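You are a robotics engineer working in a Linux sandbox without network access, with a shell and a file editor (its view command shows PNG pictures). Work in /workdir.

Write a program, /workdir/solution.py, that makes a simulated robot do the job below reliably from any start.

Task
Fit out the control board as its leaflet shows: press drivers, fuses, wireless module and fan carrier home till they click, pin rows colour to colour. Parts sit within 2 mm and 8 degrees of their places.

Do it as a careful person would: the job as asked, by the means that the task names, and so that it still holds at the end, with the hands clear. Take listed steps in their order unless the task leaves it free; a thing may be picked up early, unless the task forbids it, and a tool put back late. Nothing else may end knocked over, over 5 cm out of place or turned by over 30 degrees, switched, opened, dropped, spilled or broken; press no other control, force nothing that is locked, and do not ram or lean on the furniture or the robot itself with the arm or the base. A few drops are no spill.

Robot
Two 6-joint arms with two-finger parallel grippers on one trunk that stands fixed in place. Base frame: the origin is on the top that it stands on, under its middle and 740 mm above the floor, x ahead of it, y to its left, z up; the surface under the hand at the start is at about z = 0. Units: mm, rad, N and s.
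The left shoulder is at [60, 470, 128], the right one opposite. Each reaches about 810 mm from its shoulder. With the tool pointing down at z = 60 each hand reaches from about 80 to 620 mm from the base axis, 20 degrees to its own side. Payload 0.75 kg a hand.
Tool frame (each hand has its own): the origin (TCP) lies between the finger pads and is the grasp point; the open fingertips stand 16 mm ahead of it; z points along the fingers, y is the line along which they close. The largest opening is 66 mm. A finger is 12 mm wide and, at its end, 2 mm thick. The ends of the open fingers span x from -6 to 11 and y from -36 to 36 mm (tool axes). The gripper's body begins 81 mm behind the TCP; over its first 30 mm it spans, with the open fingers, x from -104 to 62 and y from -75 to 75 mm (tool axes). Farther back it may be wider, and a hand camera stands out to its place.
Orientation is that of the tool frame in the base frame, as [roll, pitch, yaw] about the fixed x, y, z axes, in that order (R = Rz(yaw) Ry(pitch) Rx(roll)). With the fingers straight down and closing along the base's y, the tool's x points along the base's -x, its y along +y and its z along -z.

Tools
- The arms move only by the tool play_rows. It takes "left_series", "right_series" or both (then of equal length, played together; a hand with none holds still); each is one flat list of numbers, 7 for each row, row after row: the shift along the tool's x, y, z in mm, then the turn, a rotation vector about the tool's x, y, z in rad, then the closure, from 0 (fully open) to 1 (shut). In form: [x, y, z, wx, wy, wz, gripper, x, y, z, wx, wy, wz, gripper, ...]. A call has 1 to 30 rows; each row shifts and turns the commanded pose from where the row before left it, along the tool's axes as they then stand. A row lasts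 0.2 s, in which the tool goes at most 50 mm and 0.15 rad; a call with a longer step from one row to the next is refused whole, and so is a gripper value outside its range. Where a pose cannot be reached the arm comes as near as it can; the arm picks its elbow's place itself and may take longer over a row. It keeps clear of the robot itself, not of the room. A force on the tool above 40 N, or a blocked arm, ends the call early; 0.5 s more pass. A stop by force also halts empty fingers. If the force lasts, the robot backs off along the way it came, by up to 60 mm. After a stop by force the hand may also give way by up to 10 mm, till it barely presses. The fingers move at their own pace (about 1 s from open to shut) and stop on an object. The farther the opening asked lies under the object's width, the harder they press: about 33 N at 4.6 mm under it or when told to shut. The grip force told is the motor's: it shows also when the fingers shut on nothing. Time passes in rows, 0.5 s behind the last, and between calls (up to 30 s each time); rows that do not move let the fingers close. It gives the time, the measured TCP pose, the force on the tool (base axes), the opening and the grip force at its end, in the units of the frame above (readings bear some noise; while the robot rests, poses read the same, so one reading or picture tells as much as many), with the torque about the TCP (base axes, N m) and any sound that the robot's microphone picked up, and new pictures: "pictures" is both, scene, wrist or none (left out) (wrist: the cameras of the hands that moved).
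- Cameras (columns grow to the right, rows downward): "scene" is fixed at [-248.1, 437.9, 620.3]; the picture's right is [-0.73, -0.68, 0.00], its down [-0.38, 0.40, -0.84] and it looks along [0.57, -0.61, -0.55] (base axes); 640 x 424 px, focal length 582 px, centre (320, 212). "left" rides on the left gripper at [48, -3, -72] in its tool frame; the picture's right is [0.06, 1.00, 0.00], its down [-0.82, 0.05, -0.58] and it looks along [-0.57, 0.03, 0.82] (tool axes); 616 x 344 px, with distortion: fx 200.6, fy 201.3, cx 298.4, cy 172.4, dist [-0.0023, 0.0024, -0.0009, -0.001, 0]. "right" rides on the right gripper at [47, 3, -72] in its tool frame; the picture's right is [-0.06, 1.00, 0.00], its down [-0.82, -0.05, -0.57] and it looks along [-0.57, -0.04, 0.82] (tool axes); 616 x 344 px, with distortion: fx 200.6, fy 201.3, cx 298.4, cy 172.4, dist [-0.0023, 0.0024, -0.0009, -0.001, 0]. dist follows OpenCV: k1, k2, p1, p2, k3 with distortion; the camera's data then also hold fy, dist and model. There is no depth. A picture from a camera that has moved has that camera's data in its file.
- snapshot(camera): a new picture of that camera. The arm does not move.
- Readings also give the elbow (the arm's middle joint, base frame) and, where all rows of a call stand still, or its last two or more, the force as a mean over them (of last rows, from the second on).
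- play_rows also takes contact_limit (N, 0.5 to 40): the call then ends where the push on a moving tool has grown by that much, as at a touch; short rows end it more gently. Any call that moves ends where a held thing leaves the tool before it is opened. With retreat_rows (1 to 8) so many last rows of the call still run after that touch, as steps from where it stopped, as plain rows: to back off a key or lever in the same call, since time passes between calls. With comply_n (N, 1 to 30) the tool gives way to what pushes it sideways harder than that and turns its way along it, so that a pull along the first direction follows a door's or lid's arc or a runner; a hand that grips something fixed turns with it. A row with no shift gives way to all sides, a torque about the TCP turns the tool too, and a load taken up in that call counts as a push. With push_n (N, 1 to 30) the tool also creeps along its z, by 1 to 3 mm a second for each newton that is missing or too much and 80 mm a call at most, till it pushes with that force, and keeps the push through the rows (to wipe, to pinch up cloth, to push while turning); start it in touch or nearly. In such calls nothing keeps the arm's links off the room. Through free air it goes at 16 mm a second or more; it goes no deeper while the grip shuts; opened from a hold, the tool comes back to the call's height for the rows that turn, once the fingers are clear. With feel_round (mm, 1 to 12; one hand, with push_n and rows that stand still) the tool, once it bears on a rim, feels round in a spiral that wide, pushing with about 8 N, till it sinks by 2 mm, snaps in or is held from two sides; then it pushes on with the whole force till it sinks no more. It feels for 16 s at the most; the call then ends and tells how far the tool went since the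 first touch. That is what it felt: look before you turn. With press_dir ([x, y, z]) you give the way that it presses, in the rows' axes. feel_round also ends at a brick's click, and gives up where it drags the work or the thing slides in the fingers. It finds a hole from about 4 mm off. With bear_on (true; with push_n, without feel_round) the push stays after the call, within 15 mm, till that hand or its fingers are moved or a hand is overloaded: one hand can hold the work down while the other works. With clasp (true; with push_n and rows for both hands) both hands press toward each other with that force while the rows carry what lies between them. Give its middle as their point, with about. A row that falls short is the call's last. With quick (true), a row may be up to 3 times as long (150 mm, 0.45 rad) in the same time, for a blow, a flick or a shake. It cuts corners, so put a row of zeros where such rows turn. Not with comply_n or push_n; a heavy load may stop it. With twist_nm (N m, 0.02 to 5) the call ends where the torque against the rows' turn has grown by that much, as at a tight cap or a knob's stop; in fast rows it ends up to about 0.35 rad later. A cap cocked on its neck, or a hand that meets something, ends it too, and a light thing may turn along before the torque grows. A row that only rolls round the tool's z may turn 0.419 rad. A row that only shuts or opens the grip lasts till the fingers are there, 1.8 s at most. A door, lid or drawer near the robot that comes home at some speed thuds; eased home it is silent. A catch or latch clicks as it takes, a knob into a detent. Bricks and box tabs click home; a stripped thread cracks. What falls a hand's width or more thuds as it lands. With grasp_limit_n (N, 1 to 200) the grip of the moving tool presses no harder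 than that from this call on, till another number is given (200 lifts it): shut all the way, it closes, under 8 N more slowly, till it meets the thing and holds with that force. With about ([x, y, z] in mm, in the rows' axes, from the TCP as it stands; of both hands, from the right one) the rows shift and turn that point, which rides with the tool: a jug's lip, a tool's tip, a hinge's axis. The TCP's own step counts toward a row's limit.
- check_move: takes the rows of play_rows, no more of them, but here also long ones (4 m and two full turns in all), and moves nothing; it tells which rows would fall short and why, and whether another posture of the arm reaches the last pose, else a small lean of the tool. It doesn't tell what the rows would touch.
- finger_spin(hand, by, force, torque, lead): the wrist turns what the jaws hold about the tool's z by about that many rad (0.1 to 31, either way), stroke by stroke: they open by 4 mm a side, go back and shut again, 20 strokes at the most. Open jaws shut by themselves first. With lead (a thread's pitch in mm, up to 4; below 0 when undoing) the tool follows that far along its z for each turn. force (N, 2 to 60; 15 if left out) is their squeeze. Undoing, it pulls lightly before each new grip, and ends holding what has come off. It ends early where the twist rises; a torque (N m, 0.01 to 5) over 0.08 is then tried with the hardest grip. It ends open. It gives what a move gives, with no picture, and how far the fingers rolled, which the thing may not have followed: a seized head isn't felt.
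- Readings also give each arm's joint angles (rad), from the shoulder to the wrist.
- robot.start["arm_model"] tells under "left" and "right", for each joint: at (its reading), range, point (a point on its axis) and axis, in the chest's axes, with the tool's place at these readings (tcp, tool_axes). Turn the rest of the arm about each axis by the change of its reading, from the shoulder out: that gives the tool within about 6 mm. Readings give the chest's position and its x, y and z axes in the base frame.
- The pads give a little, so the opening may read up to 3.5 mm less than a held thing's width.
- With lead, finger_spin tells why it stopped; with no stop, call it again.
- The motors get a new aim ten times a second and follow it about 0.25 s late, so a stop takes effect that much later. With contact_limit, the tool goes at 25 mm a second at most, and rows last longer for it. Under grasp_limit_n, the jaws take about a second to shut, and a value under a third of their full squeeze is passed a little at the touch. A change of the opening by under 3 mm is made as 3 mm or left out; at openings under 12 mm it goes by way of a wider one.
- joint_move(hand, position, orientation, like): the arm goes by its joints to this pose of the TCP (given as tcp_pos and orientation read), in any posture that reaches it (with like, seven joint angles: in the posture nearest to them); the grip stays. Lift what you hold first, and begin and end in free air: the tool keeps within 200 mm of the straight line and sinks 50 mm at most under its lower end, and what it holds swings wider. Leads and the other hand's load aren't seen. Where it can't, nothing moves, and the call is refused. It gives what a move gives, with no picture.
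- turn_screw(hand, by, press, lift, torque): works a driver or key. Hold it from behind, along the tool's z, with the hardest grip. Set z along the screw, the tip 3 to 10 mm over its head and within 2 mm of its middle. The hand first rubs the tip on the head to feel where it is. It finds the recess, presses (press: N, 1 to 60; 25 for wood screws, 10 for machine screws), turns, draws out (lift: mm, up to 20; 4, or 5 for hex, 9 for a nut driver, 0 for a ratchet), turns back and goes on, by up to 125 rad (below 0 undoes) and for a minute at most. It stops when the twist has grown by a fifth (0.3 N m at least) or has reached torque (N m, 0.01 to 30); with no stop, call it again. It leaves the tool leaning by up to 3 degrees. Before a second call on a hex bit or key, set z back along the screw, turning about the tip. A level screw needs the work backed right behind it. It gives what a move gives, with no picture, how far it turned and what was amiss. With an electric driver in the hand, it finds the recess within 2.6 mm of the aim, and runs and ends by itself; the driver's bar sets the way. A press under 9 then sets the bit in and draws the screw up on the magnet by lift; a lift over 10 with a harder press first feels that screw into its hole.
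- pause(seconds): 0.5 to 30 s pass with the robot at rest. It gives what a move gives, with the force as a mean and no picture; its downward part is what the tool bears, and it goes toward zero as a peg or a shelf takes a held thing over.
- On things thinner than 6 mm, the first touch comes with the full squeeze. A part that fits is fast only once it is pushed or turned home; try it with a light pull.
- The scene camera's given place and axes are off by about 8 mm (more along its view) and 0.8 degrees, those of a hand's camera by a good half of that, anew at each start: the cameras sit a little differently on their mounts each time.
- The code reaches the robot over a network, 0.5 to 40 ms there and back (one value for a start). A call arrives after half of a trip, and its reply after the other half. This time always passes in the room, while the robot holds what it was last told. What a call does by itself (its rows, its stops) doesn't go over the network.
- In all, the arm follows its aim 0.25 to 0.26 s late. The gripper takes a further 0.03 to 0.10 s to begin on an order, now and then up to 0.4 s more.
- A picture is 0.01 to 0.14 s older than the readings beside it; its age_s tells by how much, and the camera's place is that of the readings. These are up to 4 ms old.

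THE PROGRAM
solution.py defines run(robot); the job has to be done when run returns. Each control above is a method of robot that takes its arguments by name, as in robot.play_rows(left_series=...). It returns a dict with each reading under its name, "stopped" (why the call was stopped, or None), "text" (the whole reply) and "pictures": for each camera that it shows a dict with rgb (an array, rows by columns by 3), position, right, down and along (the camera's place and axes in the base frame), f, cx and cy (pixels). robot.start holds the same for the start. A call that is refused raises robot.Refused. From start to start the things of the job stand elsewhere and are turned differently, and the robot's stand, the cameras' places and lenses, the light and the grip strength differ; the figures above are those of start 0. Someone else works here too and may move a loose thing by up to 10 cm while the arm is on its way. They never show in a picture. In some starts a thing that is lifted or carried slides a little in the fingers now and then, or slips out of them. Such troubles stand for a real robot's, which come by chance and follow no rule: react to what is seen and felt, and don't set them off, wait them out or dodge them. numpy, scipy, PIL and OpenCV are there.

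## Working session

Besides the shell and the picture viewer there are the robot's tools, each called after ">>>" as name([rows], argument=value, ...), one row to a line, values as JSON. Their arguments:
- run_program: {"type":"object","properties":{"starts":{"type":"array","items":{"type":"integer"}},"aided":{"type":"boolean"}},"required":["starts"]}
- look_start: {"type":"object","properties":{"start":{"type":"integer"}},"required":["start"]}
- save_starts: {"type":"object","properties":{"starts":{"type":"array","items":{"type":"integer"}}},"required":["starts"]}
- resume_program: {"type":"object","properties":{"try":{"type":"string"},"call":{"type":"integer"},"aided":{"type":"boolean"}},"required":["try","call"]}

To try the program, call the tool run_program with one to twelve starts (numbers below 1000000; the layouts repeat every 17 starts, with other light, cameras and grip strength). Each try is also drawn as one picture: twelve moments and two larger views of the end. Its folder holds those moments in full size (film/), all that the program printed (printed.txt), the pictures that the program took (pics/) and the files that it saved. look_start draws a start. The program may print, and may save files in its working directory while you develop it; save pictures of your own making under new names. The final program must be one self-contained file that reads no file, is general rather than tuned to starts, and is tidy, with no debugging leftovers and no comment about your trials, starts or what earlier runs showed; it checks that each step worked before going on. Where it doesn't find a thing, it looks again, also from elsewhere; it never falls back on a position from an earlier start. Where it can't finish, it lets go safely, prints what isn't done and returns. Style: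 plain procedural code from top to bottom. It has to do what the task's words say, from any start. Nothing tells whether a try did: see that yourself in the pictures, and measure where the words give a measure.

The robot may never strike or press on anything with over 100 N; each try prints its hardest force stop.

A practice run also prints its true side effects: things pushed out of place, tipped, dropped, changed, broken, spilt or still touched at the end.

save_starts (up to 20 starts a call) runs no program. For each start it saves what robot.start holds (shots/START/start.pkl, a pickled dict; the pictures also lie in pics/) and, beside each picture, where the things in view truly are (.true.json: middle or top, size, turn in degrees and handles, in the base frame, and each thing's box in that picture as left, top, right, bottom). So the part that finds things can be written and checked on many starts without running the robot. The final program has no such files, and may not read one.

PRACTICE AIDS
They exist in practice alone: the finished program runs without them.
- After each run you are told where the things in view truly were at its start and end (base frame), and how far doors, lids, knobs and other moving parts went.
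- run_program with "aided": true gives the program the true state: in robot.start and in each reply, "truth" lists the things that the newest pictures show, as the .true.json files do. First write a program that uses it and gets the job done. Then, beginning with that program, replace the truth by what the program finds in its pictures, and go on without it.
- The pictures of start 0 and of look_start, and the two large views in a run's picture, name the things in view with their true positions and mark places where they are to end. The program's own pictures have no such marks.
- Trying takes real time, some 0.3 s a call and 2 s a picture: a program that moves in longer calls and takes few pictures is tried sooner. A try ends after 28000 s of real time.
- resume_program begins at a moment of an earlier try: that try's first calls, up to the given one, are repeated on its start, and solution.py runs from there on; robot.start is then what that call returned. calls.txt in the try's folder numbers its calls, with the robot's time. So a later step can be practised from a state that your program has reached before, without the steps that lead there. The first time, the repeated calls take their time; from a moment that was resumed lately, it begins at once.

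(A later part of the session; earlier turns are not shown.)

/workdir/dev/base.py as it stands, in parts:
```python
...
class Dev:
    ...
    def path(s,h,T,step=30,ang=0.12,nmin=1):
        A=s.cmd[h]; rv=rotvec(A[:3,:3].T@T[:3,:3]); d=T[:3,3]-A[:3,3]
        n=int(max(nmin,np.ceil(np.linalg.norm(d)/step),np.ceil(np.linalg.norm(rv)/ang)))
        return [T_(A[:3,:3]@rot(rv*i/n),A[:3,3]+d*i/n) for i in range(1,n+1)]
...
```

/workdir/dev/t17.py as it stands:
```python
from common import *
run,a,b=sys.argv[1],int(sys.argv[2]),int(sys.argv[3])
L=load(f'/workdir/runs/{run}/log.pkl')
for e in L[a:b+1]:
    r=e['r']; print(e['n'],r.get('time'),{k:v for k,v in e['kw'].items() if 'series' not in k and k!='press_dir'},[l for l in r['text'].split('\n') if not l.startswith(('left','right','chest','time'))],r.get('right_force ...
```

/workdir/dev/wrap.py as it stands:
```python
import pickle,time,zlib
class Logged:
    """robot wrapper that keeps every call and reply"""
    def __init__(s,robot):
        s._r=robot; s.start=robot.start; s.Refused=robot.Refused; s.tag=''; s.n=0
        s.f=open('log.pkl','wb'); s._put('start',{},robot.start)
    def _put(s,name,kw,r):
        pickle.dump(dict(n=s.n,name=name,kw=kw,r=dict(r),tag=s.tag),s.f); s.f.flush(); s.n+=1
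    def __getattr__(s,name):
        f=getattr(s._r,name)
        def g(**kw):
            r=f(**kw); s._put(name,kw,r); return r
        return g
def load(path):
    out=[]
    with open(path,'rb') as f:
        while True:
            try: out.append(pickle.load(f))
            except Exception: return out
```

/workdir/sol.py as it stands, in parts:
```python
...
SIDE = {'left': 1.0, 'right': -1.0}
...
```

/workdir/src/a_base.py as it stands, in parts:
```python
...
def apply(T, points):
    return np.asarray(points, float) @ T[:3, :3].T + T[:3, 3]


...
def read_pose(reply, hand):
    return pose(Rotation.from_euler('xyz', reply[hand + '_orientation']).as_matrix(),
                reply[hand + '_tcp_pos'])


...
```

```bash
cd /workdir; for s in 3 6 7 14; do echo "#### $s"; grep -v "^   grip\|^   at\|^   meet\|^   board" runs/018_start$s/printed.txt | cut -c1-130 | awk '/== wireless module 0/{p=1} p' | grep -v "^   relocate\|^   load" ; done
```

```text
#### 3
== wireless module 0 call 488 cpu 150
wireless module: the right hand did not get there
== wireless module 1 call 491 cpu 151
wireless module: no way to grip it
== wireless module 2 call 506 cpu 158
   gap right 19.2 20.2 29.0 [-2.4 -2.6  0.9]
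   over [-0.26  0.42  8.15  0.3  -0.42 -0.39]
   HEARD ['heard: snap']
   STOPPED right stopped in row 5 (right hand): it sank and bears again, or is held from two sides; the commanded pose is now the 
   push 12 ['h: [0.3, -0.1, -5.9]'] [0.3 0.1 4.1] 19.2
   now [-0.26  0.16  1.24  0.2   0.16 -0.92]
   now [-0.26  0.16  1.24  0.2   0.16 -0.92]
   seated 1 1.16 [array([446.4 ,   0.08]), array([169.73,  -0.09]), array([467.5 ,   0.06])]
== fan carrier 0 call 541 cpu 167
   gap right 39.0 39.8 29.0 [1.9 1.6 4.3]
   over [-0.01 -0.88  7.86  0.48 -0.41  0.2 ]
   push 12 [': [-1.3, -1.8, -7.2]'] [-3.2  4.9 13.9] 39.0
   now [ 1.19  0.47  0.3   0.04 -0.51 -0.21]
   HEARD ['heard: snap']
   push 20 [] [-3.6  2.2 22.6] 39.0
   now [ 1.56 -0.1  -1.42 -0.36 -0.45  0.17]
   seated 1 5.22 [array([11925.98,     0.4 ]), array([11997.73,     0.41]), array([12494.39,     0.46])]
all parts are home
cpu 170 mem 306
#### 6
== wireless module 0 call 269 cpu 66
   gap right 19.4 20.2 32.9 [-7.3 -3.8  0.7]
   over [ 0.15  0.1   8.08  0.24 -0.35  0.21]
   STOPPED right stopped in row 5 (right hand): it sank and bears again, or is held from two sides; the commanded pose is now the 
   push 12 [': [-1.2, -0.8, -2.9]'] [-0.8 -0.6  1.8] 19.4
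   now [-0.63 -0.01  2.5   1.98 -1.58  0.16]
   push 20 [] [-5.9 -7.6 23.8] 19.4
   now [ 0.03  0.45  0.96  2.61 -1.95  0.45]
   push 29 [] [ -9.1 -14.1  34.2] 19.4
   push 27 [] [ -6.6 -10.7  31. ] 0.0
   seated 0 1.38 [array([305.75,   0.06]), array([232.46,   0.  ]), array([284.37,   0.08])]
wireless module: it is not home
== wireless module 1 call 298 cpu 68
wireless module: no way to grip the wireless module
== wireless module 2 call 322 cpu 92
wireless module: no way to grip the wireless module
== wireless module 3 call 344 cpu 105
wireless module: no way to grip the wireless module
== wireless module 4 call 366 cpu 118
wireless module: it is not to be seen
== wireless module 5 call 391 cpu 139
wireless module: the left hand did not get there
== wireless module 6 call 415 cpu 152
   STOPPED left stopped in row 17 (left hand): the force on the tool passed its limit at 65 N (the readings are from after the sto
wireless module: the left hand did not get there
not done: wireless module, fan carrier
cpu 169 mem 311
#### 7
== wireless module 0 call 357 cpu 67
   gap right 19.2 20.2 27.7 [-10.5  -9.6   0.3]
   over [ 1.02  0.54  6.08 -0.13  0.18  0.11]
   push 12 [': [-0.8, -0.2, -3.1]'] [4.1 3.  9.4] 19.2
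   now [ 0.01  0.34  2.74  0.05 -0.11 -0.63]
   push 20 [] [ 1.3 -0.1 25.9] 19.2
   now [ 0.15  0.36  1.99  0.46 -0.3  -0.34]
   push 29 [] [-4.5 -6.6 34.3] 19.2
   push 27 [] [-1.7 -4.2 31.6] 2.2
   seated 0 4.86 [array([-527.44,   -0.52]), array([-738.94,   -0.66]), array([-536.29,   -0.49])]
wireless module: it is not home
== wireless module 1 call 388 cpu 69
   gap right 19.2 20.2 28.2 [-1.3 -1.3 -0.7]
   over [-0.6   0.15  6.72  0.68 -0.11  0.12]
   HEARD ['heard: snap']
   STOPPED right stopped in row 5 (right hand): it sank and bears again, or is held from two sides; the commanded pose is now the 
   push 12 ['ch: [0.5, 0.1, -5.2]'] [-0.4 -0.6  1.1] 12.6
   now [0.09 0.2  1.62 0.79 0.08 0.13]
   now [0.09 0.2  1.62 0.79 0.08 0.13]
   seated 1 0.98 [array([398.49,   0.17]), array([124.59,  -0.03]), array([398.96,   0.19])]
== fan carrier 0 call 420 cpu 77
   gap right 39.2 39.8 27.9 [-0.9 -5.8  3.9]
   over [ 4.1  -0.39 10.43 -0.4  -0.19  0.66]
   push 12 [': [-0.3, -0.6, -1.0]'] [ 0.1  2.5 12. ] 39.2
   now [ 3.98  0.19  7.83  0.22 -0.45  1.38]
   now [ 3.98  0.19  7.83  0.22 -0.45  1.38]
   over [-0.04 -0.43 10.17  0.16 -0.23 -0.13]
   push 12 ['ch: [0.8, 0.9, -2.4]'] [-12.4 -11.1  11. ] 38.9
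   now [ 1.3   2.06  6.24  1.39 -0.5  -0.39]
   now [ 1.3   2.06  6.24  1.39 -0.5  -0.39]
   over [ 0.24 -0.48  4.65 -0.62  0.6   0.18]
   push 12 ['h: [0.6, -0.2, -0.1]'] [-0.8  9.8 12. ] 39.2
   now [0.14 0.57 4.25 0.65 1.49 0.17]
   push 20 [] [-5.1  4.1 22.5] 39.2
   now [0.16 0.72 3.99 0.96 1.11 0.14]
   push 29 [] [-9.3  0.4 31.3] 39.2
   STOPPED right stopped in row 3 (right hand): the held thing left the tool; the commanded pose is now the measured one 0.0 [-4.9
   push 27 [] [-4.9 -5.  30.6] 0.0
   seated 0 1.13 [array([8810.95,    0.32]), array([8880.33,    0.32]), array([9058.98,    0.33])]
all parts are home
cpu 82 mem 306
#### 14
== wireless module 0 call 335 cpu 75
   gap right 19.2 20.2 33.1 [ 0.  -7.6 -0.3]
   over [-0.05  0.36  7.68 -0.4   0.31 -0.14]
   HEARD ['heard: snap']
   STOPPED right stopped in row 5 (right hand): it sank and bears again, or is held from two sides; the commanded pose is now the 
   push 12 ['ch: [0.3, 0.0, -5.7]'] [ 0.6 -0.5  5.5] 19.2
   now [ 0.19  0.47  0.73 -0.82  0.31 -0.15]
   now [ 0.19  0.47  0.73 -0.82  0.31 -0.15]
   seated 1 0.22 [array([422.45,   0.15]), array([91.89, -0.07]), array([416.23,   0.16])]
== fan carrier 0 call 354 cpu 77
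   gap right 39.0 39.8 33.1 [-5.9  0.6  0.1]
   over [ 1.1  -0.25  8.01  0.34 -0.33 -0.1 ]
   STOPPED right stopped in row 5 (right hand): it sank and bears again, or is held from two sides; the commanded pose is now the 
   push 12 [': [-2.7, -1.3, -8.0]'] [-0.3  0.8  4.1] 39.0
   now [ 1.99  0.1  -3.88 -0.94  2.15 -0.42]
   HEARD ['heard: snap']
   push 20 [] [-5.5 -6.9 25.6] 39.0
   now [ 2.21 -0.72 -4.67 -1.56  2.46 -0.32]
   seated 1 7.6 [array([11173.36,     0.42]), array([10621.03,     0.38]), array([11361.03,     0.48])]
all parts are home
cpu 80 mem 306
```

```bash
cd /workdir; python dev/t17.py 018_start16 243 261 wireless | cut -c1-420
```

```text
243 507.2 {'pictures': 'none'} [] [0.4, 1.4, 5.0] [-0.27, 0.25, -0.03] [([255.0, -223.0, 29.0], -89.0, 8)] ["right joints allow a turn about the tool's z of"]
244 508.1 {'pictures': 'none'} [] [-5.3, -7.5, 0.8] [0.07, -0.08, -0.06] [([255.0, -223.0, 29.0], -89.0, 8)] ["right joints allow a turn about the tool's z of"]
245 508.8 {'pictures': 'none'} [] [-5.2, -8.2, -1.2] [0.26, -0.16, -0.06] [([256.0, -223.0, 29.0], -89.0, 8)] ["right joints allow a turn about the tool's z of"]
246 509.7 {'pictures': 'none'} [] [0.2, -0.1, 5.4] [-0.25, 0.24, 0.0] [([256.0, -222.0, 28.0], -89.0, 8)] ["right joints allow a turn about the tool's z of"]
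247 520.3 {'pictures': 'none', 'push_n': 12, 'feel_round': 3} ['the right tool went since the first touch: [-0.2, 0.4, -3.1]', 'stopped in row 5 (right hand): it sank and bears again, or is held from two sides; the commanded pose is now the measured one'] [0.7, 0.3, 3.1] [0.1, -0.11, -0.04] [([256.0, -222.0, 24.0], -90.0, 14)] ['left_mean force', 'right_mean force', "right joints allow a turn about the tool's z of", 
248 524.8 {'pictures': 'none', 'push_n': 20} [] [-5.9, -8.0, 26.0] [-0.55, 0.4, -0.03] [([256.0, -222.0, 24.0], -90.0, 14)] ['left_mean force', 'right_mean force', "right joints allow a turn about the tool's z of"]
249 528.1 {'pictures': 'none', 'push_n': 29} ['stops so far: 1, the hardest at 42 N', 'stopped in row 14 (right hand): the force on the tool passed its limit at 42 N (the readings are from after the stop); the commanded pose is now the measured one'] [-0.1, 0.4, 2.5] [0.02, 0.0, -0.03] [([256.0, -222.0, 25.0], -90.0, 14)] ['left_mean force', 'right_mean force', "right joints allow a turn about the tool's z of", 'stop
250 529.0 {'pictures': 'none'} ['stops so far: 1, the hardest at 42 N'] [0.8, 1.8, 0.4] [0.0, 0.03, 0.0] [([256.0, -222.0, 25.0], -90.0, 14)] ['left_mean force', 'right_mean force', "right joints allow a turn about the tool's z of", 'stops so far']
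251 530.5 {'pictures': 'wrist'} ['stops so far: 1, the hardest at 42 N'] [1.5, -0.2, -7.7] [0.22, -0.28, 0.09] [([256.0, -222.0, 25.0], -90.0, 14)] ["right joints allow a turn about the tool's z of", 'stops so far']
252 531.6 {'pictures': 'none'} ['stops so far: 1, the hardest at 42 N'] [-0.9, 0.2, -6.8] [0.31, -0.2, -0.01] [([256.0, -222.0, 25.0], -90.0, 14)] ['left_mean force', 'right_mean force', "right joints allow a turn about the tool's z of", 'stops so far']
253 533.3 {'pictures': 'none'} ['stops so far: 1, the hardest at 42 N'] [1.6, -0.5, 6.5] [-0.21, 0.23, 0.0] [([256.0, -222.0, 25.0], -90.0, 14)] ["right joints allow a turn about the tool's z of", 'stops so far']
254 534.0 {'pictures': 'none'} ['stops so far: 1, the hardest at 42 N'] [-5.6, -3.6, 4.4] [-0.35, 0.23, 0.0] [([256.0, -222.0, 25.0], -90.0, 14)] ["right joints allow a turn about the tool's z of", 'stops so far']
255 534.7 {'pictures': 'none'} ['stops so far: 1, the hardest at 42 N'] [-4.2, -6.0, 2.9] [-0.21, 0.25, -0.03] [([256.0, -222.0, 24.0], -90.0, 14)] ["right joints allow a turn about the tool's z of", 'stops so far']
256 535.4 {'pictures': 'none'} ['stops so far: 1, the hardest at 42 N'] [-4.9, -6.7, 0.2] [0.19, -0.13, -0.02] [([256.0, -222.0, 24.0], -90.0, 14)] ["right joints allow a turn about the tool's z of", 'stops so far']
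257 536.1 {'pictures': 'none'} ['stops so far: 1, the hardest at 42 N'] [-4.2, -7.2, -0.6] [0.25, -0.16, -0.01] [([256.0, -222.0, 24.0], -90.0, 14)] ["right joints allow a turn about the tool's z of", 'stops so far']
258 537.0 {'pictures': 'none'} ['stops so far: 1, the hardest at 42 N'] [-0.2, 0.9, 7.5] [-0.27, 0.26, -0.04] [([256.0, -222.0, 24.0], -90.0, 14)] ["right joints allow a turn about the tool's z of", 'stops so far']
259 538.3 {'pictures': 'none', 'push_n': 27} ['stops so far: 2, the hardest at 46 N', 'stopped in row 4 (right hand): the force on the tool passed its limit at 46 N (the readings are from after the stop); the commanded pose is now the measured one'] [1.0, 0.6, -0.4] [0.13, -0.09, -0.05] [([255.0, -223.0, 25.0], -90.0, 14)] ['left_mean force', 'right_mean force', "right joints allow a turn about the tool's z of", 'sto
260 539.8 {'pictures': 'wrist'} ['stops so far: 2, the hardest at 46 N'] [-0.3, 2.1, -7.7] [0.26, -0.25, 0.01] [([255.0, -223.0, 25.0], -90.0, 13)] ["right joints allow a turn about the tool's z of", 'stops so far']
261 541.9 {'pictures': 'none'} ['stops so far: 2, the hardest at 46 N'] [4.8, 7.2, 1.5] [0.23, -0.26, -0.02] [([255.0, -223.0, 25.0], -90.0, 13)] ["right joints allow a turn about the tool's z of", 'stops so far']
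```

```bash
cd /workdir; python dev/t17.py 018_start16 231 243 wireless | cut -c1-200;  python dev/t17.py 018_start6 269 290 wireless | cut -c1-260; python dev/sh.py v/a.png 3 2.2 220,90,420,260 018_start16:231-260; grep -A4 "== wireless module 0" runs/018_start16/printed.txt runs/018_start6/printed.txt runs/018_start7/printed.txt | grep grip
```

```text
231 490.1 {'pictures': 'wrist'} [] [0.4, 1.3, -5.6] [0.29, -0.15, -0.08] [([379.0, -116.0, 7.0], -30.0, 0)] ["right joints allow a turn about the tool's z of"]
232 492.5 {'pictures': 'wrist'} [] [-9.2, -9.8, -1.9] [0.22, -0.25, 0.1] [([379.0, -116.0, 7.0], -30.0, 0)] ["right joints allow a turn about the tool's z of"]
233 493.7 {'pictures': 'wrist'} [] [-8.6, -10.2, 1.2] [-0.15, 0.25, -0.05] [([379.0, -116.0, 7.0], -30.0, 0)] ["right joints allow a turn about the tool's z of"]
234 495.8 {'pictures': 'none'} [] [-3.2, -2.5, 2.5] [0.07, -0.04, -0.01] [([379.0, -116.0, 7.0], -30.0, 0)] ["right joints allow a turn about the tool's z of"]
235 496.5 {'pictures': 'none'} [] [-7.7, -10.4, 0.3] [0.21, -0.23, 0.06] [([379.0, -116.0, 7.0], -30.0, 0)] ["right joints allow a turn about the tool's z of"]
236 497.2 {'pictures': 'none'} [] [-7.4, -10.4, -0.1] [0.17, -0.22, 0.1] [([379.0, -116.0, 7.0], -30.0, 0)] ["right joints allow a turn about the tool's z of"]
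237 498.1 {'pictures': 'none'} [] [-5.6, -6.7, 1.9] [-0.05, 0.0, -0.01] [([379.0, -116.0, 7.0], -30.0, 0)] ['left_mean force', 'right_mean force', "right joints allow a turn about the tool's z of"]
238 499.8 {'pictures': 'none'} [] [1.1, 1.3, -6.4] [0.32, -0.16, -0.04] [([376.0, -117.0, 47.0], -30.0, 1)] ["right joints allow a turn about the tool's z of"]
239 502.9 {'pictures': 'wrist'} [] [1.3, 1.3, 5.6] [-0.27, 0.28, -0.04] [([254.0, -225.0, 56.0], -90.0, 8)] ["right joints allow a turn about the tool's z of"]
240 504.4 {'pictures': 'wrist'} [] [0.2, 0.5, 3.9] [-0.26, 0.23, 0.03] [([255.0, -224.0, 38.0], -90.0, 8)] ["right joints allow a turn about the tool's z of"]
241 505.8 {'pictures': 'none'} [] [1.0, 0.3, 5.0] [-0.31, 0.22, -0.05] [([255.0, -222.0, 31.0], -90.0, 8)] ["right joints allow a turn about the tool's z of"]
242 506.5 {'pictures': 'none'} [] [0.0, -0.5, 2.8] [0.0, -0.03, -0.06] [([255.0, -222.0, 30.0], -89.0, 8)] ["right joints allow a turn about the tool's z of"]
243 507.2 {'pictures': 'none'} [] [0.4, 1.4, 5.0] [-0.27, 0.25, -0.03] [([255.0, -223.0, 29.0], -89.0, 8)] ["right joints allow a turn about the tool's z of"]
269 647.2 {'pictures': 'wrist'} [] [-0.2, 1.6, -7.4] [0.22, -0.14, -0.04] [([432.0, -144.0, 7.0], -171.0, 0)] ["right joints allow a turn about the tool's z of"]
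270 653.9 {'pictures': 'wrist'} [] [2.9, 1.3, 4.7] [-0.18, 0.2, 0.07] [([432.0, -144.0, 7.0], -171.0, 0)] ["right joints allow a turn about the tool's z of"]
271 655.1 {'pictures': 'wrist'} [] [10.3, 8.5, -0.6] [-0.2, 0.19, 0.05] [([432.0, -144.0, 7.0], -171.0, 0)] ["right joints allow a turn about the tool's z of"]
272 657.5 {'pictures': 'none'} [] [-2.1, -0.8, 3.5] [-0.17, 0.11, 0.03] [([432.0, -144.0, 7.0], -171.0, 0)] ["right joints allow a turn about the tool's z of"]
273 658.2 {'pictures': 'none'} [] [-10.8, -6.2, 0.0] [0.15, -0.2, -0.07] [([432.0, -144.0, 7.0], -171.0, 0)] ["right joints allow a turn about the tool's z of"]
274 658.9 {'pictures': 'none'} [] [-10.9, -7.1, 0.0] [0.16, -0.16, -0.07] [([432.0, -144.0, 7.0], -171.0, 0)] ["right joints allow a turn about the tool's z of"]
275 659.6 {'pictures': 'none'} [] [-8.1, -5.7, 0.2] [0.19, -0.21, -0.05] [([432.0, -144.0, 7.0], -171.0, 0)] ["right joints allow a turn about the tool's z of"]
276 660.5 {'pictures': 'none'} [] [-7.3, -3.8, 0.7] [0.05, 0.01, -0.03] [([433.0, -144.0, 7.0], -172.0, 0)] ['left_mean force', 'right_mean force', "right joints allow a turn about the tool's z of"]
277 662.3 {'pictures': 'none'} [] [-0.6, 0.0, -6.2] [0.18, -0.15, -0.04] [([432.0, -144.0, 45.0], -171.0, 0)] ["right joints allow a turn about the tool's z of"]
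278 666.0 {'pictures': 'wrist'} [] [-1.2, 0.1, 5.0] [-0.19, 0.2, 0.05] [([304.0, -174.0, 56.0], -90.0, 8)] ["right joints allow a turn about the tool's z of"]
279 667.5 {'pictures': 'wrist'} [] [0.3, 2.1, 4.8] [-0.23, 0.16, 0.04] [([307.0, -172.0, 39.0], -90.0, 8)] ["right joints allow a turn about the tool's z of"]
280 669.1 {'pictures': 'none'} [] [1.6, 1.3, 3.6] [-0.23, 0.21, -0.03] [([306.0, -172.0, 30.0], -90.0, 8)] ["right joints allow a turn about the tool's z of"]
281 669.8 {'pictures': 'none'} [] [0.1, 1.7, 3.6] [-0.09, 0.0, 0.03] [([305.0, -172.0, 29.0], -90.0, 8)] ["right joints allow a turn about the tool's z of"]
282 670.5 {'pictures': 'none'} [] [1.2, 0.5, 3.9] [-0.18, 0.24, 0.01] [([306.0, -173.0, 29.0], -90.0, 8)] ["right joints allow a turn about the tool's z of"]
283 671.2 {'pictures': 'none'} [] [-0.6, -0.8, 3.1] [-0.05, -0.02, 0.0] [([305.0, -172.0, 28.0], -90.0, 8)] ["right joints allow a turn about the tool's z of"]
284 672.2 {'pictures': 'none'} [] [1.3, 1.6, 5.8] [-0.18, 0.29, 0.01] [([306.0, -172.0, 28.0], -90.0, 8)] ["right joints allow a turn about the tool's z of"]
285 690.1 {'pictures': 'none', 'push_n': 12, 'feel_round': 3} ['the right tool went since the first touch: [-1.2, -0.8, -2.9]', 'stopped in row 5 (right hand): it sank and bears again, or is held from two sides; the commanded pose is now the measured one'] [-0
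286 694.7 {'pictures': 'none', 'push_n': 20} [] [-5.9, -7.6, 23.8] [-0.6, 0.34, 0.14] [([305.0, -172.0, 24.0], -90.0, 14)] ['left_mean force', 'right_mean force', "right joints allow a turn about the tool's z of"]
287 699.2 {'pictures': 'none', 'push_n': 29} [] [-9.1, -14.1, 34.2] [-0.73, 0.51, 0.15] [([305.0, -172.0, 24.0], -90.0, 14)] ['left_mean force', 'right_mean force', "right joints allow a turn about the tool's z of"]
288 700.1 {'pictures': 'none'} [] [-7.2, -8.4, 30.4] [-0.47, 0.33, -0.03] [([305.0, -172.0, 24.0], -90.0, 14)] ['left_mean force', 'right_mean force', "right joints allow a turn about the tool's z of"]
289 701.6 {'pictures': 'wrist'} [] [0.4, -0.2, -6.4] [0.2, -0.19, 0.02] [([305.0, -172.0, 24.0], -90.0, 14)] ["right joints allow a turn about the tool's z of"]
290 702.8 {'pictures': 'none'} [] [0.5, 0.5, -8.0] [0.25, -0.19, -0.03] [([305.0, -172.0, 24.0], -90.0, 14)] ['left_mean force', 'right_mean force', "right joints allow a turn about the tool's z of"]
runs/018_start16/printed.txt-   grip right seat 1 0.0 5 [ 0.01 -0.02 -1.  ] [ 380. -112.   24.]
runs/018_start16/printed.txt-   grip right seat 1 0.2 5 [ 0.02 -0.1  -0.99] [ 380. -111.   24.]
runs/018_start6/printed.txt-   grip right seat 1 0.0 5 [ 0.01  0.03 -1.  ] [ 429. -146.   24.]
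runs/018_start6/printed.txt-   grip right seat 1 0.2 5 [ 0.02  0.1  -0.99] [ 429. -147.   25.]
runs/018_start7/printed.txt-   grip right seat 1 0.0 5 [ 0.08 -0.03 -1.  ] [ 460. -134.   26.]
runs/018_start7/printed.txt-   grip right seat 1 0.2 5 [ 0.06 -0.1  -0.99] [ 460. -134.   25.]
```

View /workdir/v/a.png

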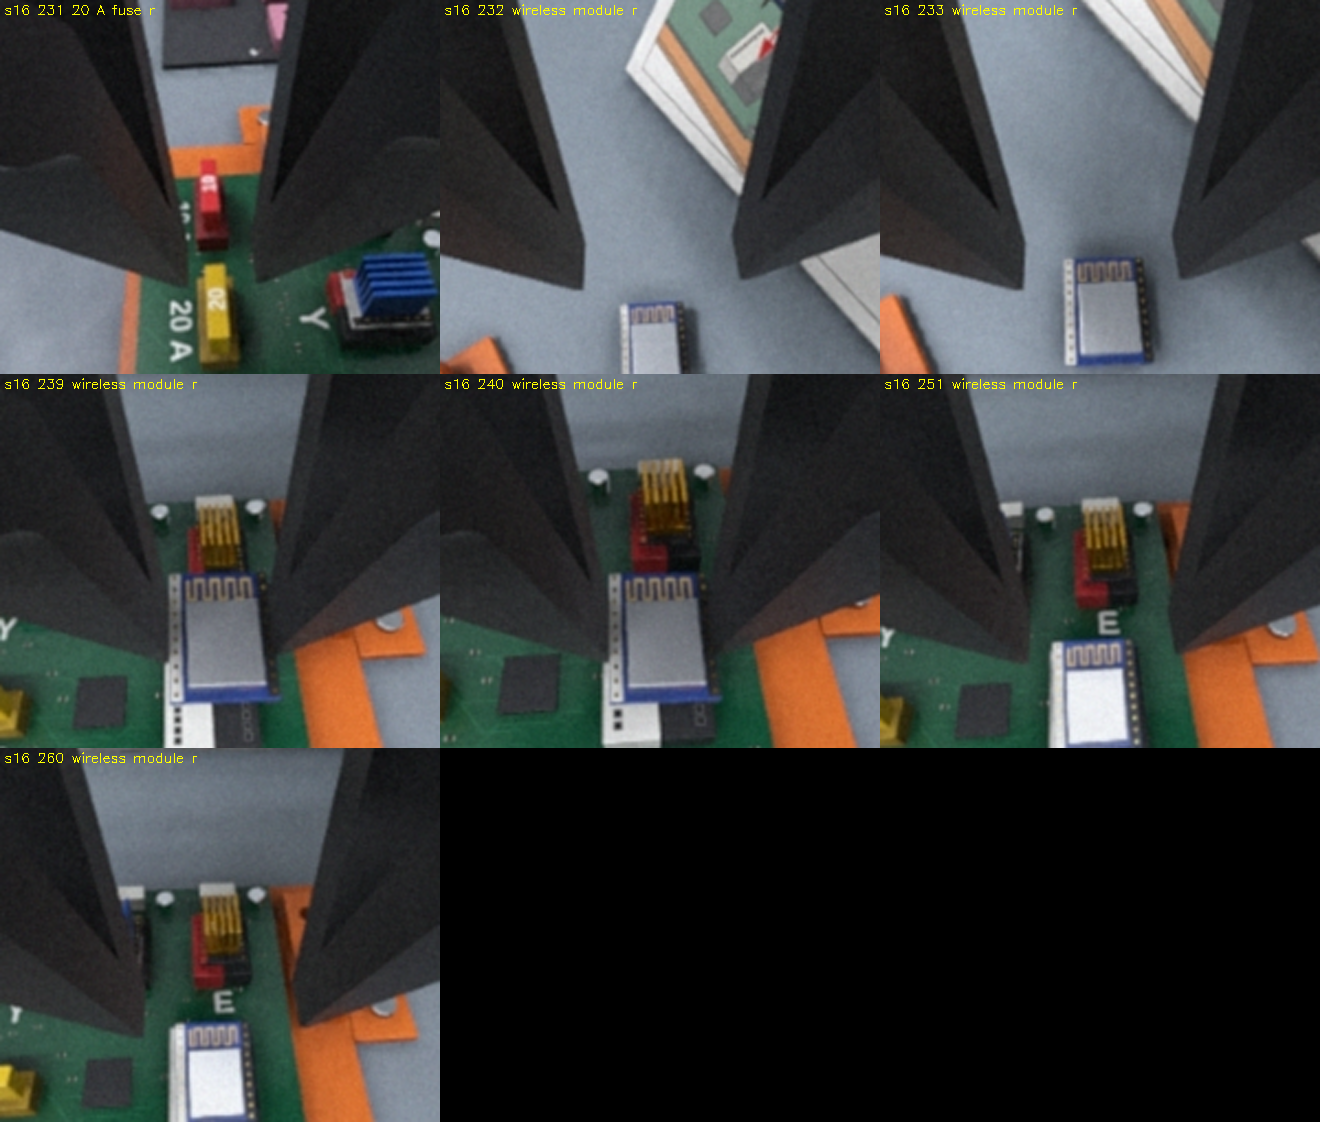

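```bash
cd /workdir; for s in 0 3 6 7 14 16; do echo "#### $s"; awk '/== wireless module 0/{exit} 1' runs/018_start$s/printed.txt | grep -v "^   grip\|^   at\|^   meet\|^   board\|^   relocate\|^   load\|^   now\|^   gap\|HEARD\|it sank and\|^   [a-z0-9].* q " | sed 's/array//g; s/  */ /g' | cut -c1-100 | awk '/^==/{printf "\n%s",$0; next} /push/{printf " |%s %s",$1,$2; next} /seated/{printf " |seated %s %s",$2,$3; next} /over/{next} {printf " |%s",$0}'; echo; done
```

```text
#### 0

== driver X 0 call 22 cpu 26 |push 12 |seated 1 0.32
== driver Y 0 call 49 cpu 29 |push 12 |seated 1 1.3
== driver Z 0 call 85 cpu 32 |driver Z: the grip missed | set down left [175. -15. 17.] [-0.15 -0.21 -0.97]
== driver Z 1 call 116 cpu 34 |push 12 |push 20 |push 12 |push 20 |driver Z: the right hand did not get there | set down right [175. -15. 6.] [ 0.06 0.03 -1. ] |right hand: the right hand did not get there
== driver Z 2 call 175 cpu 46 | set down right [175. -20. 9.] [-0. 0.02 -1. ] |push 12 |seated 1 0.65
== driver E 0 call 236 cpu 59 | set down right [180. -18. 9.] [ 0.09 -0.05 -0.99] |push 12 |seated 1 0.45
== 10 A fuse 0 call 284 cpu 64 |push 12 |push 12 |seated 1 0.48
== 20 A fuse 0 call 324 cpu 68 |push 12 |seated 1 0.3
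#### 3

== driver X 0 call 22 cpu 27 |driver X: the grip missed | set down left [178. 5. 9.] [ 0.06 0.06 -1. ]
== driver X 1 call 43 cpu 29 |push 12 |seated 1 -0.57
== driver Y 0 call 87 cpu 41 |driver Y: no way to grip it
== driver Y 1 call 91 cpu 42 |push 12 |seated 1 -1.24
== driver Z 0 call 138 cpu 51 |push 12 |seated 1 -1.15
== driver E 0 call 165 cpu 54 |push 12 |seated 1 1.1
== 10 A fuse 0 call 199 cpu 57 |10 A fuse: the grip missed | set down left [176. 3. 2.] [-0.01 0.04 -1. ]
== 10 A fuse 1 call 221 cpu 59 |push 12 |seated 1 0.74
== 20 A fuse 0 call 261 cpu 69 |20 A fuse: it is not to be seen
== 20 A fuse 1 call 262 cpu 69 | set down right [ 325. -405. 8.] [ 0. -0. -1.] |20 A fuse: no way to grip it
== 20 A fuse 2 call 299 cpu 88 | STOPPED left stopped in row 19 (left hand): the force on the tool passed its limit at 49 N (the rea |20 A fuse: the left hand did not get there | STOPPED left stopped in row 3 (left hand): the held thing left the tool; the commanded pose is now  |left hand: the left hand did not get there
== 20 A fuse 3 call 322 cpu 105 | set down left [175. 0. 12.] [-0.18 -0.1 -0.98] | set down left [172. -1. 10.] [ 0.08 0.05 -1. ] | set down left [178. 1. 10.] [ 0.18 0.1 -0.98] | set down left [178. 1. 10.] [ 0.18 0.11 -0.98] |20 A fuse: it cannot be taken from its top
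== 20 A fuse 4 call 408 cpu 129 |20 A fuse: no way to grip it
== 20 A fuse 5 call 423 cpu 135 |20 A fuse: no way to grip it
== 20 A fuse 6 call 438 cpu 141 |push 12 |push 12 |seated 1 0.37
#### 6

== driver X 0 call 22 cpu 25 |push 12 |seated 1 -0.53
== driver Y 0 call 51 cpu 28 |driver Y: it is not where it was
== driver Y 1 call 55 cpu 29 |push 12 |seated 1 -0.42
== driver Z 0 call 98 cpu 39 |push 12 |seated 1 -0.46
== driver E 0 call 130 cpu 41 |push 12 |seated 1 -0.17
== 10 A fuse 0 call 159 cpu 44 |10 A fuse: no way to grip it
== 10 A fuse 1 call 162 cpu 45 |10 A fuse: no way to grip it
== 10 A fuse 2 call 177 cpu 52 | set down left [223. -1. 2.] [ 0.34 -0.19 -0.92] |push 12 |seated 1 0.87
== 20 A fuse 0 call 239 cpu 63 |push 12 |seated 1 0.22
#### 7

== driver X 0 call 22 cpu 25 |push 12 |seated 1 -0.06
== driver Y 0 call 55 cpu 27 | set down left [130. 85. 9.] [ 0.02 -0.19 -0.98] |push 12 |seated 1 -0.14
== driver Z 0 call 99 cpu 32 | set down left [238. 25. 9.] [-0.4 -0.41 -0.82] |push 12 |push 20 |push 29 | STOPPED right stopped in row 4 (right hand): the held thing left the tool; the commanded pose is no |push 27 |seated 1 -0.32
== driver E 0 call 160 cpu 37 |driver E: the right hand did not get there | set down left [230. 30. 9.] [-0.12 0.01 -0.99]
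== driver E 1 call 184 cpu 38 |push 12 |seated 1 1.83
== 10 A fuse 0 call 228 cpu 47 |10 A fuse: the grip missed
== 10 A fuse 1 call 240 cpu 48 |10 A fuse: the grip missed
== 10 A fuse 2 call 263 cpu 55 | set down left [250. -3. 2.] [ 0.01 0. -1. ] |push 12 |seated 1 2.67
== 20 A fuse 0 call 322 cpu 65 |push 12 |seated 1 0.52
#### 14

== driver X 0 call 22 cpu 24 | set down right [178. -5. 9.] [ 0.02 -0.04 -1. ] |push 12 |push 20 |push 29 |push 27 |seated 0 2.65 |driver X: it is not home
== driver X 1 call 76 cpu 28 |push 12 |push 20 |push 29 |push 27 |seated 0 -3.08
== driver Y 0 call 114 cpu 39 |driver Y: the right hand did not get there
== driver Y 1 call 116 cpu 39 | set down right [172. -5. 9.] [ 0.21 0.36 -0.91] |driver Y: the grip missed | set down left [178. 5. 9.] [ 0.01 0.02 -1. ]
== driver Y 2 call 169 cpu 50 |push 12 |seated 1 0.6
== driver Z 0 call 211 cpu 63 |push 12 |seated 1 -0.25
== driver E 0 call 246 cpu 66 |push 12 |seated 1 -0.38
== 10 A fuse 0 call 265 cpu 68 | set down right [176. -3. 2.] [-0. 0.01 -1. ] |push 12 |seated 1 0.7
== 20 A fuse 0 call 307 cpu 72 |push 12 |seated 1 1.53
#### 16

== driver X 0 call 21 cpu 25 |push 12 |seated 1 0.65
== driver Y 0 call 56 cpu 28 |push 12 |seated 1 1.86
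== driver Z 0 call 91 cpu 31 | set down right [ 325. -405. 8.] [ 0.01 -0. -1. ] |push 12 |seated 1 1.81
== driver E 0 call 138 cpu 34 |push 12 |seated 1 1.09
== 10 A fuse 0 call 171 cpu 37 |push 12 |seated 1 0.62
== 20 A fuse 0 call 201 cpu 40 |push 12 |seated 1 -0.6
```

```bash
cd /workdir; cat > dev/t19.py <<'P'
from common import *
# t19.py run a b : per call: hand, tcp, tool z, gap, nearest true thing to the fingertips
run,a,b=sys.argv[1],int(sys.argv[2]),int(sys.argv[3])
L=load(f'/workdir/runs/{run}/log.pkl')
for e in L[a:b+1]:
    r=e['r']; hs=[h for h in SIDE if h+'_series' in e['kw']]
    if not hs: continue
    h=hs[0]; T=read_pose(r,h); tip=apply(T,[3,0,16]); tr=[x for x in r.get('truth') or [] if 'centre' in x]
    tr.sort(key=lambda x:np.linalg.norm(np.array(x['centre'])-tip))
    ex=[l[:90] for l in r['text'].split('\n') if not l.startswith(('left','right','chest','time','stops so'))]
    print(e['n'],h[0],len(e['kw'][h+'_series'])//7,'P' if e['kw'].get('pictures','none')!='none' else '-',e['kw'].get('push_n',''),tip.round().astype(int),T[:3,2].round(2),'g%.1f'%r[h+'_finger_gap'],'F%.0f'%r[h+'_force'][2],[(x['name'][-18:],[int(c) for c in x['centre']],int(x.get('yaw',0)),x.get('tilt')) for x in tr[:1]],*ex)
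P
python - <<'P'
import sys; sys.path[:0]=['/workdir/dev']
from wrap import load
L=load('/workdir/runs/018_start0/log.pkl')
for x in L[0]['r']['truth']: print(x)
P
python dev/t19.py 018_start0 85 175 | cut -c1-190
```

```text
{'name': 'blue motor driver', 'centre': [349.0, 172.0, 7.0], 'size': [15.0, 20.0, 23.0], 'yaw': 131.0, 'tilt': 101, 'foot_top_z': [-2.0, 17.0]}
{'name': 'blue motor driver', 'centre': [338.0, 102.0, 12.0], 'size': [15.0, 20.0, 23.0], 'yaw': 83.0, 'tilt': 180, 'foot_top_z': [0.0, 23.0]}
{'name': 'blue motor driver', 'centre': [422.0, 72.0, 7.0], 'size': [15.0, 20.0, 23.0], 'yaw': 20.0, 'tilt': 101, 'foot_top_z': [-2.0, 17.0]}
{'name': 'gold motor driver', 'centre': [379.0, -125.0, 7.0], 'size': [15.0, 20.0, 23.0], 'yaw': 155.0, 'tilt': 101, 'foot_top_z': [-2.0, 17.0]}
{'name': 'red fuse', 'centre': [151.0, 50.0, 3.0], 'size': [19.0, 5.0, 19.0], 'yaw': 58.0, 'tilt': 90, 'foot_top_z': [0.0, 5.0]}
{'name': 'yellow fuse', 'centre': [380.0, 122.0, 3.0], 'size': [19.0, 5.0, 19.0], 'yaw': -27.0, 'tilt': 90, 'foot_top_z': [0.0, 5.0]}
{'name': 'wireless module', 'centre': [369.0, -2.0, 7.0], 'size': [20.0, 25.0, 14.0], 'yaw': -88.0, 'tilt': 0, 'foot_top_z': [0.0, 15.0]}
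{'name': 'fan carrier', 'centre': [307.0, -359.0, 24.0], 'size': [180.0, 44.0, 48.0], 'yaw': 28.0, 'tilt': 0, 'foot_top_z': [0.0, 48.0]}
{'name': 'spare gear', 'centre': [281.0, 234.0, 25.0], 'size': [48.0, 47.0, 38.0], 'yaw': -90.0, 'tilt': 0, 'foot_top_z': [6.0, 44.0]}
{'name': 'board leaflet', 'centre': [568.0, -166.0, 133.0], 'size': [420.0, 193.0, 265.0], 'yaw': -87.0, 'tilt': 0, 'foot_top_z': [0.0, 265.0]}
{'name': 'cover nut', 'centre': [281.0, 379.0, 97.0], 'size': [22.0, 22.0, 14.0], 'yaw': -90.0, 'tilt': 0, 'foot_top_z': [90.0, 104.0]}
{'name': 'extruder cover', 'centre': [281.0, 424.0, 85.0], 'size': [112.0, 32.0, 10.0], 'yaw': -90.0, 'tilt': 0, 'foot_top_z': [80.0, 90.0]}
{'name': 'stripped gear', 'centre': [281.0, 413.0, 68.0], 'size': [48.0, 47.0, 38.0], 'yaw': -84.0, 'tilt': 0, 'foot_top_z': [49.0, 87.0]}
{'name': 'extruder leaflet', 'centre': [585.0, 424.0, 133.0], 'size': [420.0, 193.0, 265.0], 'yaw': -90.0, 'tilt': 0, 'foot_top_z': [0.0, 265.0]}
85 r 5 P  [ 297 -161   59] [-0.01 -0.02 -1.  ] g19.2 F-7 [('blue motor driver', [299, -159, 26], -90, 1)]
86 r 24 -  [ 196 -329  186] [ 0.    0.01 -1.  ] g19.2 F4 [('fan carrier', [307, -359, 24], 28, 0)]
87 l 25 P  [344 101  71] [ 0.05  0.05 -1.  ] g25.1 F0 [('blue motor driver', [338, 102, 12], 83, 180)]
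88 l 2 P  [344 101  37] [ 0.07  0.08 -0.99] g25.1 F4 [('blue motor driver', [338, 102, 12], 83, 180)]
89 l 5 -  [341 102   8] [ 0.06  0.07 -1.  ] g25.1 F3 [('blue motor driver', [338, 102, 12], 83, 180)]
90 l 1 -  [342 102   8] [ 0.06  0.07 -1.  ] g25.1 F1 [('blue motor driver', [338, 102, 12], 83, 180)]
91 l 1 -  [343 101   8] [ 0.06  0.07 -1.  ] g25.1 F-0 [('blue motor driver', [338, 102, 12], 83, 180)]
92 l 1 -  [343 101   9] [ 0.06  0.07 -1.  ] g25.1 F-1 [('blue motor driver', [338, 102, 12], 83, 180)]
93 l 1 -  [342 103   9] [ 0.06  0.08 -1.  ] g25.1 F-0 [('blue motor driver', [338, 102, 12], 83, 180)]
94 l 1 -  [342 102  11] [ 0.06  0.08 -1.  ] g14.1 F-1 [('blue motor driver', [338, 103, 12], 84, 180)]
95 l 6 -  [343 104  50] [ 0.06  0.08 -0.99] g14.1 F-6 [('blue motor driver', [339, 105, 51], 83, 180)]
96 l 30 -  [152  -1 222] [-0.66 -0.74  0.13] g14.1 F-4 [('blue motor driver', [179, 0, 238], 4, 79)]
97 l 4 P  [159  -1 188] [-0.6  -0.78  0.18] g14.1 F5 [('blue motor driver', [187, 0, 201], 0, 77)]
98 r 30 P  [165 -50 201] [0.35 0.94 0.01] g25.2 F4 [('blue motor driver', [187, 1, 200], 0, 77)]
99 r 5 P  [178 -20 199] [0.39 0.92 0.02] g25.2 F3 [('blue motor driver', [186, 1, 199], 0, 77)]
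100 r 5 -  [188   5 199] [0.42 0.91 0.02] g25.2 F1 [('blue motor driver', [186, 1, 199], 0, 77)]
101 r 1 -  [188   5 199] [0.42 0.91 0.01] g25.2 F1 [('blue motor driver', [186, 1, 199], 0, 77)]
102 r 1 -  [187   6 199] [0.42 0.91 0.02] g25.3 F1 [('blue motor driver', [186, 1, 199], 0, 77)]
103 r 1 -  [189   6 199] [0.42 0.91 0.02] g20.2 F-0 [('blue motor driver', [186, 1, 199], 0, 77)]
104 r 1 -  [187   7 199] [0.42 0.91 0.02] g26.2 F-0 [('blue motor driver', [186, 1, 199], 0, 77)]
105 r 5 -  [171 -34 198] [0.42 0.91 0.02] g26.2 F-3 [('blue motor driver', [186, 1, 199], 0, 77)]
106 r 30 -  [ 196 -329  186] [ 0.    0.01 -1.  ] g26.2 F-7 [('fan carrier', [307, -359, 24], 28, 0)]
107 r 1 -  [ 196 -329  186] [-0.    0.01 -1.  ] g26.2 F-7 [('fan carrier', [307, -359, 24], 28, 0)]
108 l 19 -  [176 -14  29] [-0.09 -0.16 -0.98] g14.1 F2 [('blue motor driver', [174, -14, 36], -81, 165)]
109 l 7 -  [175 -16   6] [-0.09 -0.17 -0.98] g14.2 F16 [('blue motor driver', [173, -16, 13], -81, 166)]
110 l 1 -  [172 -20   2] [-0.09 -0.19 -0.98] g14.4 F18 [('blue motor driver', [172, -19, 12], -80, 177)]
111 l 1 -  [172 -20   2] [-0.09 -0.21 -0.97] g14.4 F20 [('blue motor driver', [172, -19, 12], -80, 177)]
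112 l 1 -  [172 -19   1] [-0.08 -0.21 -0.97] g14.2 F22 [('blue motor driver', [172, -17, 12], -80, 172)]
113 l 1 -  [172 -19   1] [-0.08 -0.21 -0.97] g14.2 F25 [('blue motor driver', [172, -17, 12], -80, 171)]
114 l 1 -  [173 -19  -2] [-0.07 -0.22 -0.97] g21.4 F18 [('blue motor driver', [172, -19, 12], -80, 180)]
115 l 5 P  [182   4   0] [-0.07 -0.14 -0.99] g23.2 F-6 [('blue motor driver', [173, 0, 12], -71, 180)]
116 l 12 -  [208 344 196] [ 0.07  0.02 -1.  ] g23.2 F3 [('extruder cover', [281, 424, 85], -90, 0)]
117 l 8 P  [220 111 172] [-0.27  0.05 -0.96] g66.0 F-5 [('red fuse', [151, 50, 3], 58, 90)]
118 l 13 P  [314 208 176] [ 0.08  0.4  -0.91] g66.0 F1 [('spare gear', [281, 234, 25], -90, 0)]
119 l 9 P  [300 290 181] [ 0.37  0.21 -0.91] g66.0 F3 [('cover nut', [281, 379, 97], -90, 0)]
120 l 6 P  [410 151 179] [ 0.63  0.02 -0.78] g66.0 F-2 [('yellow fuse', [380, 122, 3], -27, 90)]
121 l 6 P  [357 -30 175] [ 0.64  0.02 -0.77] g66.0 F-5 [('wireless module', [369, -2, 7], -88, 0)]
122 l 24 -  [208 338 187] [ 0.07  0.06 -1.  ] g66.0 F3 [('extruder cover', [281, 424, 85], -90, 0)]
123 r 9 P  [189 -40 155] [-0.58 -0.01 -0.82] g66.0 F-6 [('blue motor driver', [175, 3, 12], -62, 180)]
124 r 10 P  [ 313 -330  157] [-0.36  0.01 -0.93] g66.0 F3 [('fan carrier', [307, -359, 24], 28, 0)]
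125 r 8 P  [ 306 -228  159] [-0.23  0.26 -0.94] g66.0 F3 [('blue motor driver', [299, -159, 26], -90, 1)]
126 r 7 P  [ 298 -233  160] [-0.    0.34 -0.94] g66.0 F3 [('blue motor driver', [299, -159, 26], -90, 1)]
127 r 30 -  [ 396 -182  152] [ 0.49 -0.   -0.87] g66.0 F-2 [('gold motor driver', [379, -125, 7], 155, 101)]
128 r 6 P  [ 409 -158  157] [ 0.57 -0.01 -0.82] g66.0 F-2 [('gold motor driver', [379, -125, 7], 155, 101)]
129 r 26 -  [ 196 -330  187] [ 0.01  0.01 -1.  ] g66.0 F4 [('fan carrier', [307, -359, 24], 28, 0)]
130 l 12 P  [181   1  70] [ 0.07  0.04 -1.  ] g30.0 F-0 [('blue motor driver', [175, 3, 12], -62, 180)]
131 l 2 P  [182  -1  34] [ 0.1   0.04 -0.99] g30.0 F4 [('blue motor driver', [175, 3, 12], -62, 180)]
132 l 5 -  [181   1   7] [ 0.09  0.04 -1.  ] g30.0 F3 [('blue motor driver', [175, 3, 12], -62, 180)]
133 l 1 -  [180   2   7] [ 0.08  0.04 -1.  ] g30.0 F1 [('blue motor driver', [175, 3, 12], -62, 180)]
134 l 1 -  [181  -1   9] [ 0.08  0.03 -1.  ] g30.0 F-1 [('blue motor driver', [175, 3, 12], -62, 180)]
135 l 1 -  [181  -1  10] [ 0.08  0.04 -1.  ] g30.0 F1 [('blue motor driver', [175, 3, 12], -62, 180)]
136 l 1 -  [181  -1  10] [ 0.09  0.04 -1.  ] g30.0 F3 [('blue motor driver', [175, 3, 12], -62, 180)]
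137 l 1 -  [181  -1  10] [ 0.09  0.04 -1.  ] g19.1 F6 [('blue motor driver', [176, 3, 12], -62, 180)]
138 l 6 -  [182   0  53] [ 0.09  0.05 -1.  ] g19.1 F-7 [('blue motor driver', [176, 3, 55], -63, 179)]
139 l 23 P  [173 -16 208] [ 0.46 -0.87 -0.18] g19.1 F-4 [('blue motor driver', [192, 0, 200], 178, 103)]
140 r 19 P  [219 -44 188] [-0.51  0.82  0.25] g21.6 F2 [('blue motor driver', [191, 1, 200], 178, 103)]
141 r 5 P  [203 -16 196] [-0.51  0.82  0.25] g21.6 F-6 [('blue motor driver', [191, 1, 200], 178, 103)]
142 r 4 -  [193  -3 202] [-0.51  0.82  0.27] g21.6 F-5 [('blue motor driver', [191, 1, 200], 178, 103)]
143 r 1 -  [194  -3 203] [-0.5   0.82  0.27] g9.3 F-0 [('blue motor driver', [191, 1, 200], 178, 103)]
144 l 1 -  [170 -15 207] [ 0.46 -0.87 -0.19] g28.1 F-2 [('blue motor driver', [191, 2, 200], 178, 104)]
145 l 5 P  [154  15 216] [ 0.46 -0.87 -0.18] g28.1 F-2 [('blue motor driver', [191, 2, 200], 178, 104)]
147 l 30 -  [208 338 186] [ 0.06  0.06 -1.  ] g28.1 F-5 [('spare gear', [281, 234, 25], -90, 0)]
148 l 1 -  [207 338 186] [ 0.06  0.06 -1.  ] g28.1 F-5 [('spare gear', [281, 234, 25], -90, 0)]
149 r 27 P  [ 302 -191   63] [-0.29  0.01 -0.96] g9.2 F5 [('blue motor driver', [300, -192, 58], -86, 17)]
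150 r 3 P  [ 303 -190   43] [-0.29  0.01 -0.96] g9.2 F5 [('blue motor driver', [302, -191, 38], -86, 16)]
151 r 2 -  [ 304 -190   39] [-0.29  0.01 -0.96] g9.2 F12 [('blue motor driver', [302, -191, 34], -86, 16)]
152 r 1 -  [ 304 -190   39] [-0.29  0.01 -0.96] g9.2 F14 [('blue motor driver', [302, -191, 34], -86, 16)]
153 r 1 -  [ 304 -190   39] [-0.29  0.01 -0.96] g9.2 F16 [('blue motor driver', [302, -191, 34], -86, 16)]
154 r 1 -  [ 303 -190   39] [-0.29  0.01 -0.96] g9.3 F17 [('blue motor driver', [302, -191, 34], -86, 16)]
155 r 1 -  [ 303 -190   39] [-0.28  0.01 -0.96] g9.3 F20 [('blue motor driver', [302, -191, 34], -86, 16)]
156 r 2 -  [ 303 -190   39] [-0.28  0.02 -0.96] g9.3 F16 [('blue motor driver', [302, -191, 34], -87, 16)]
157 r 5 - 12 [ 304 -189   38] [-0.29  0.02 -0.96] g9.3 F15 [('blue motor driver', [302, -190, 34], -87, 15)] the right tool went since the first touch: [0.1, 0.7, -0.6]
158 r 20 - 20 [ 304 -188   38] [-0.28  0.02 -0.96] g9.5 F22 [('blue motor driver', [302, -189, 33], -87, 16)]
159 r 4 -  [ 304 -188   48] [-0.3   0.   -0.95] g9.3 F-7 [('blue motor driver', [302, -189, 44], -87, 17)]
160 r 13 P  [193  -2  59] [-0.31  0.7  -0.64] g9.3 F5 [('blue motor driver', [192, -2, 53], -111, 48)]
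161 l 24 P  [185  25  62] [-0.33 -0.65 -0.68] g50.0 F4 [('blue motor driver', [191, -3, 51], -111, 48)]
162 l 24 -  [208 338 184] [ 0.05  0.07 -1.  ] g50.0 F6 [('cover nut', [281, 379, 97], -90, 0)]
163 r 14 P  [ 299 -193   57] [ 0.02  0.04 -1.  ] g9.2 F6 [('blue motor driver', [298, -194, 53], -84, 2)]
164 r 3 P  [ 301 -193   37] [ 0.02  0.04 -1.  ] g9.2 F6 [('blue motor driver', [299, -194, 33], -84, 2)]
165 r 2 -  [ 300 -193   36] [ 0.03  0.05 -1.  ] g9.2 F10 [('blue motor driver', [299, -194, 32], -84, 2)]
166 r 1 -  [ 300 -193   36] [ 0.02  0.05 -1.  ] g9.2 F-1 [('blue motor driver', [299, -194, 32], -84, 2)]
167 r 1 -  [ 300 -193   36] [ 0.02  0.05 -1.  ] g9.2 F-4 [('blue motor driver', [299, -194, 32], -84, 2)]
168 r 1 -  [ 301 -193   39] [ 0.02  0.04 -1.  ] g9.2 F-4 [('blue motor driver', [299, -194, 35], -84, 2)]
169 r 1 -  [ 302 -192   40] [ 0.02  0.05 -1.  ] g9.2 F3 [('blue motor driver', [301, -192, 35], -84, 2)]
170 r 3 -  [ 302 -193   36] [ 0.02  0.04 -1.  ] g9.2 F20 [('blue motor driver', [301, -193, 32], -84, 2)]
171 r 5 - 12 [ 302 -193   36] [ 0.01  0.04 -1.  ] g9.3 F13 [('blue motor driver', [301, -193, 32], -83, 2)] the right tool went since the first touch: [0.6, 0.4, -0.2]
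172 r 20 - 20 [ 303 -192   36] [ 0.02  0.04 -1.  ] g9.3 F27 [('blue motor driver', [302, -193, 31], -84, 2)]
173 r 5 -  [ 301 -196   47] [-0.    0.02 -1.  ] g9.3 F-7 [('blue motor driver', [300, -196, 43], -84, 0)]
174 r 13 P  [195  -8  50] [-0.32  0.69 -0.65] g9.3 F4 [('blue motor driver', [194, -8, 45], -112, 48)]
175 r 11 -  [176 -19  33] [ 0.05 -0.01 -1.  ] g9.3 F-2 [('blue motor driver', [175, -19, 28], -114, 3)]
```

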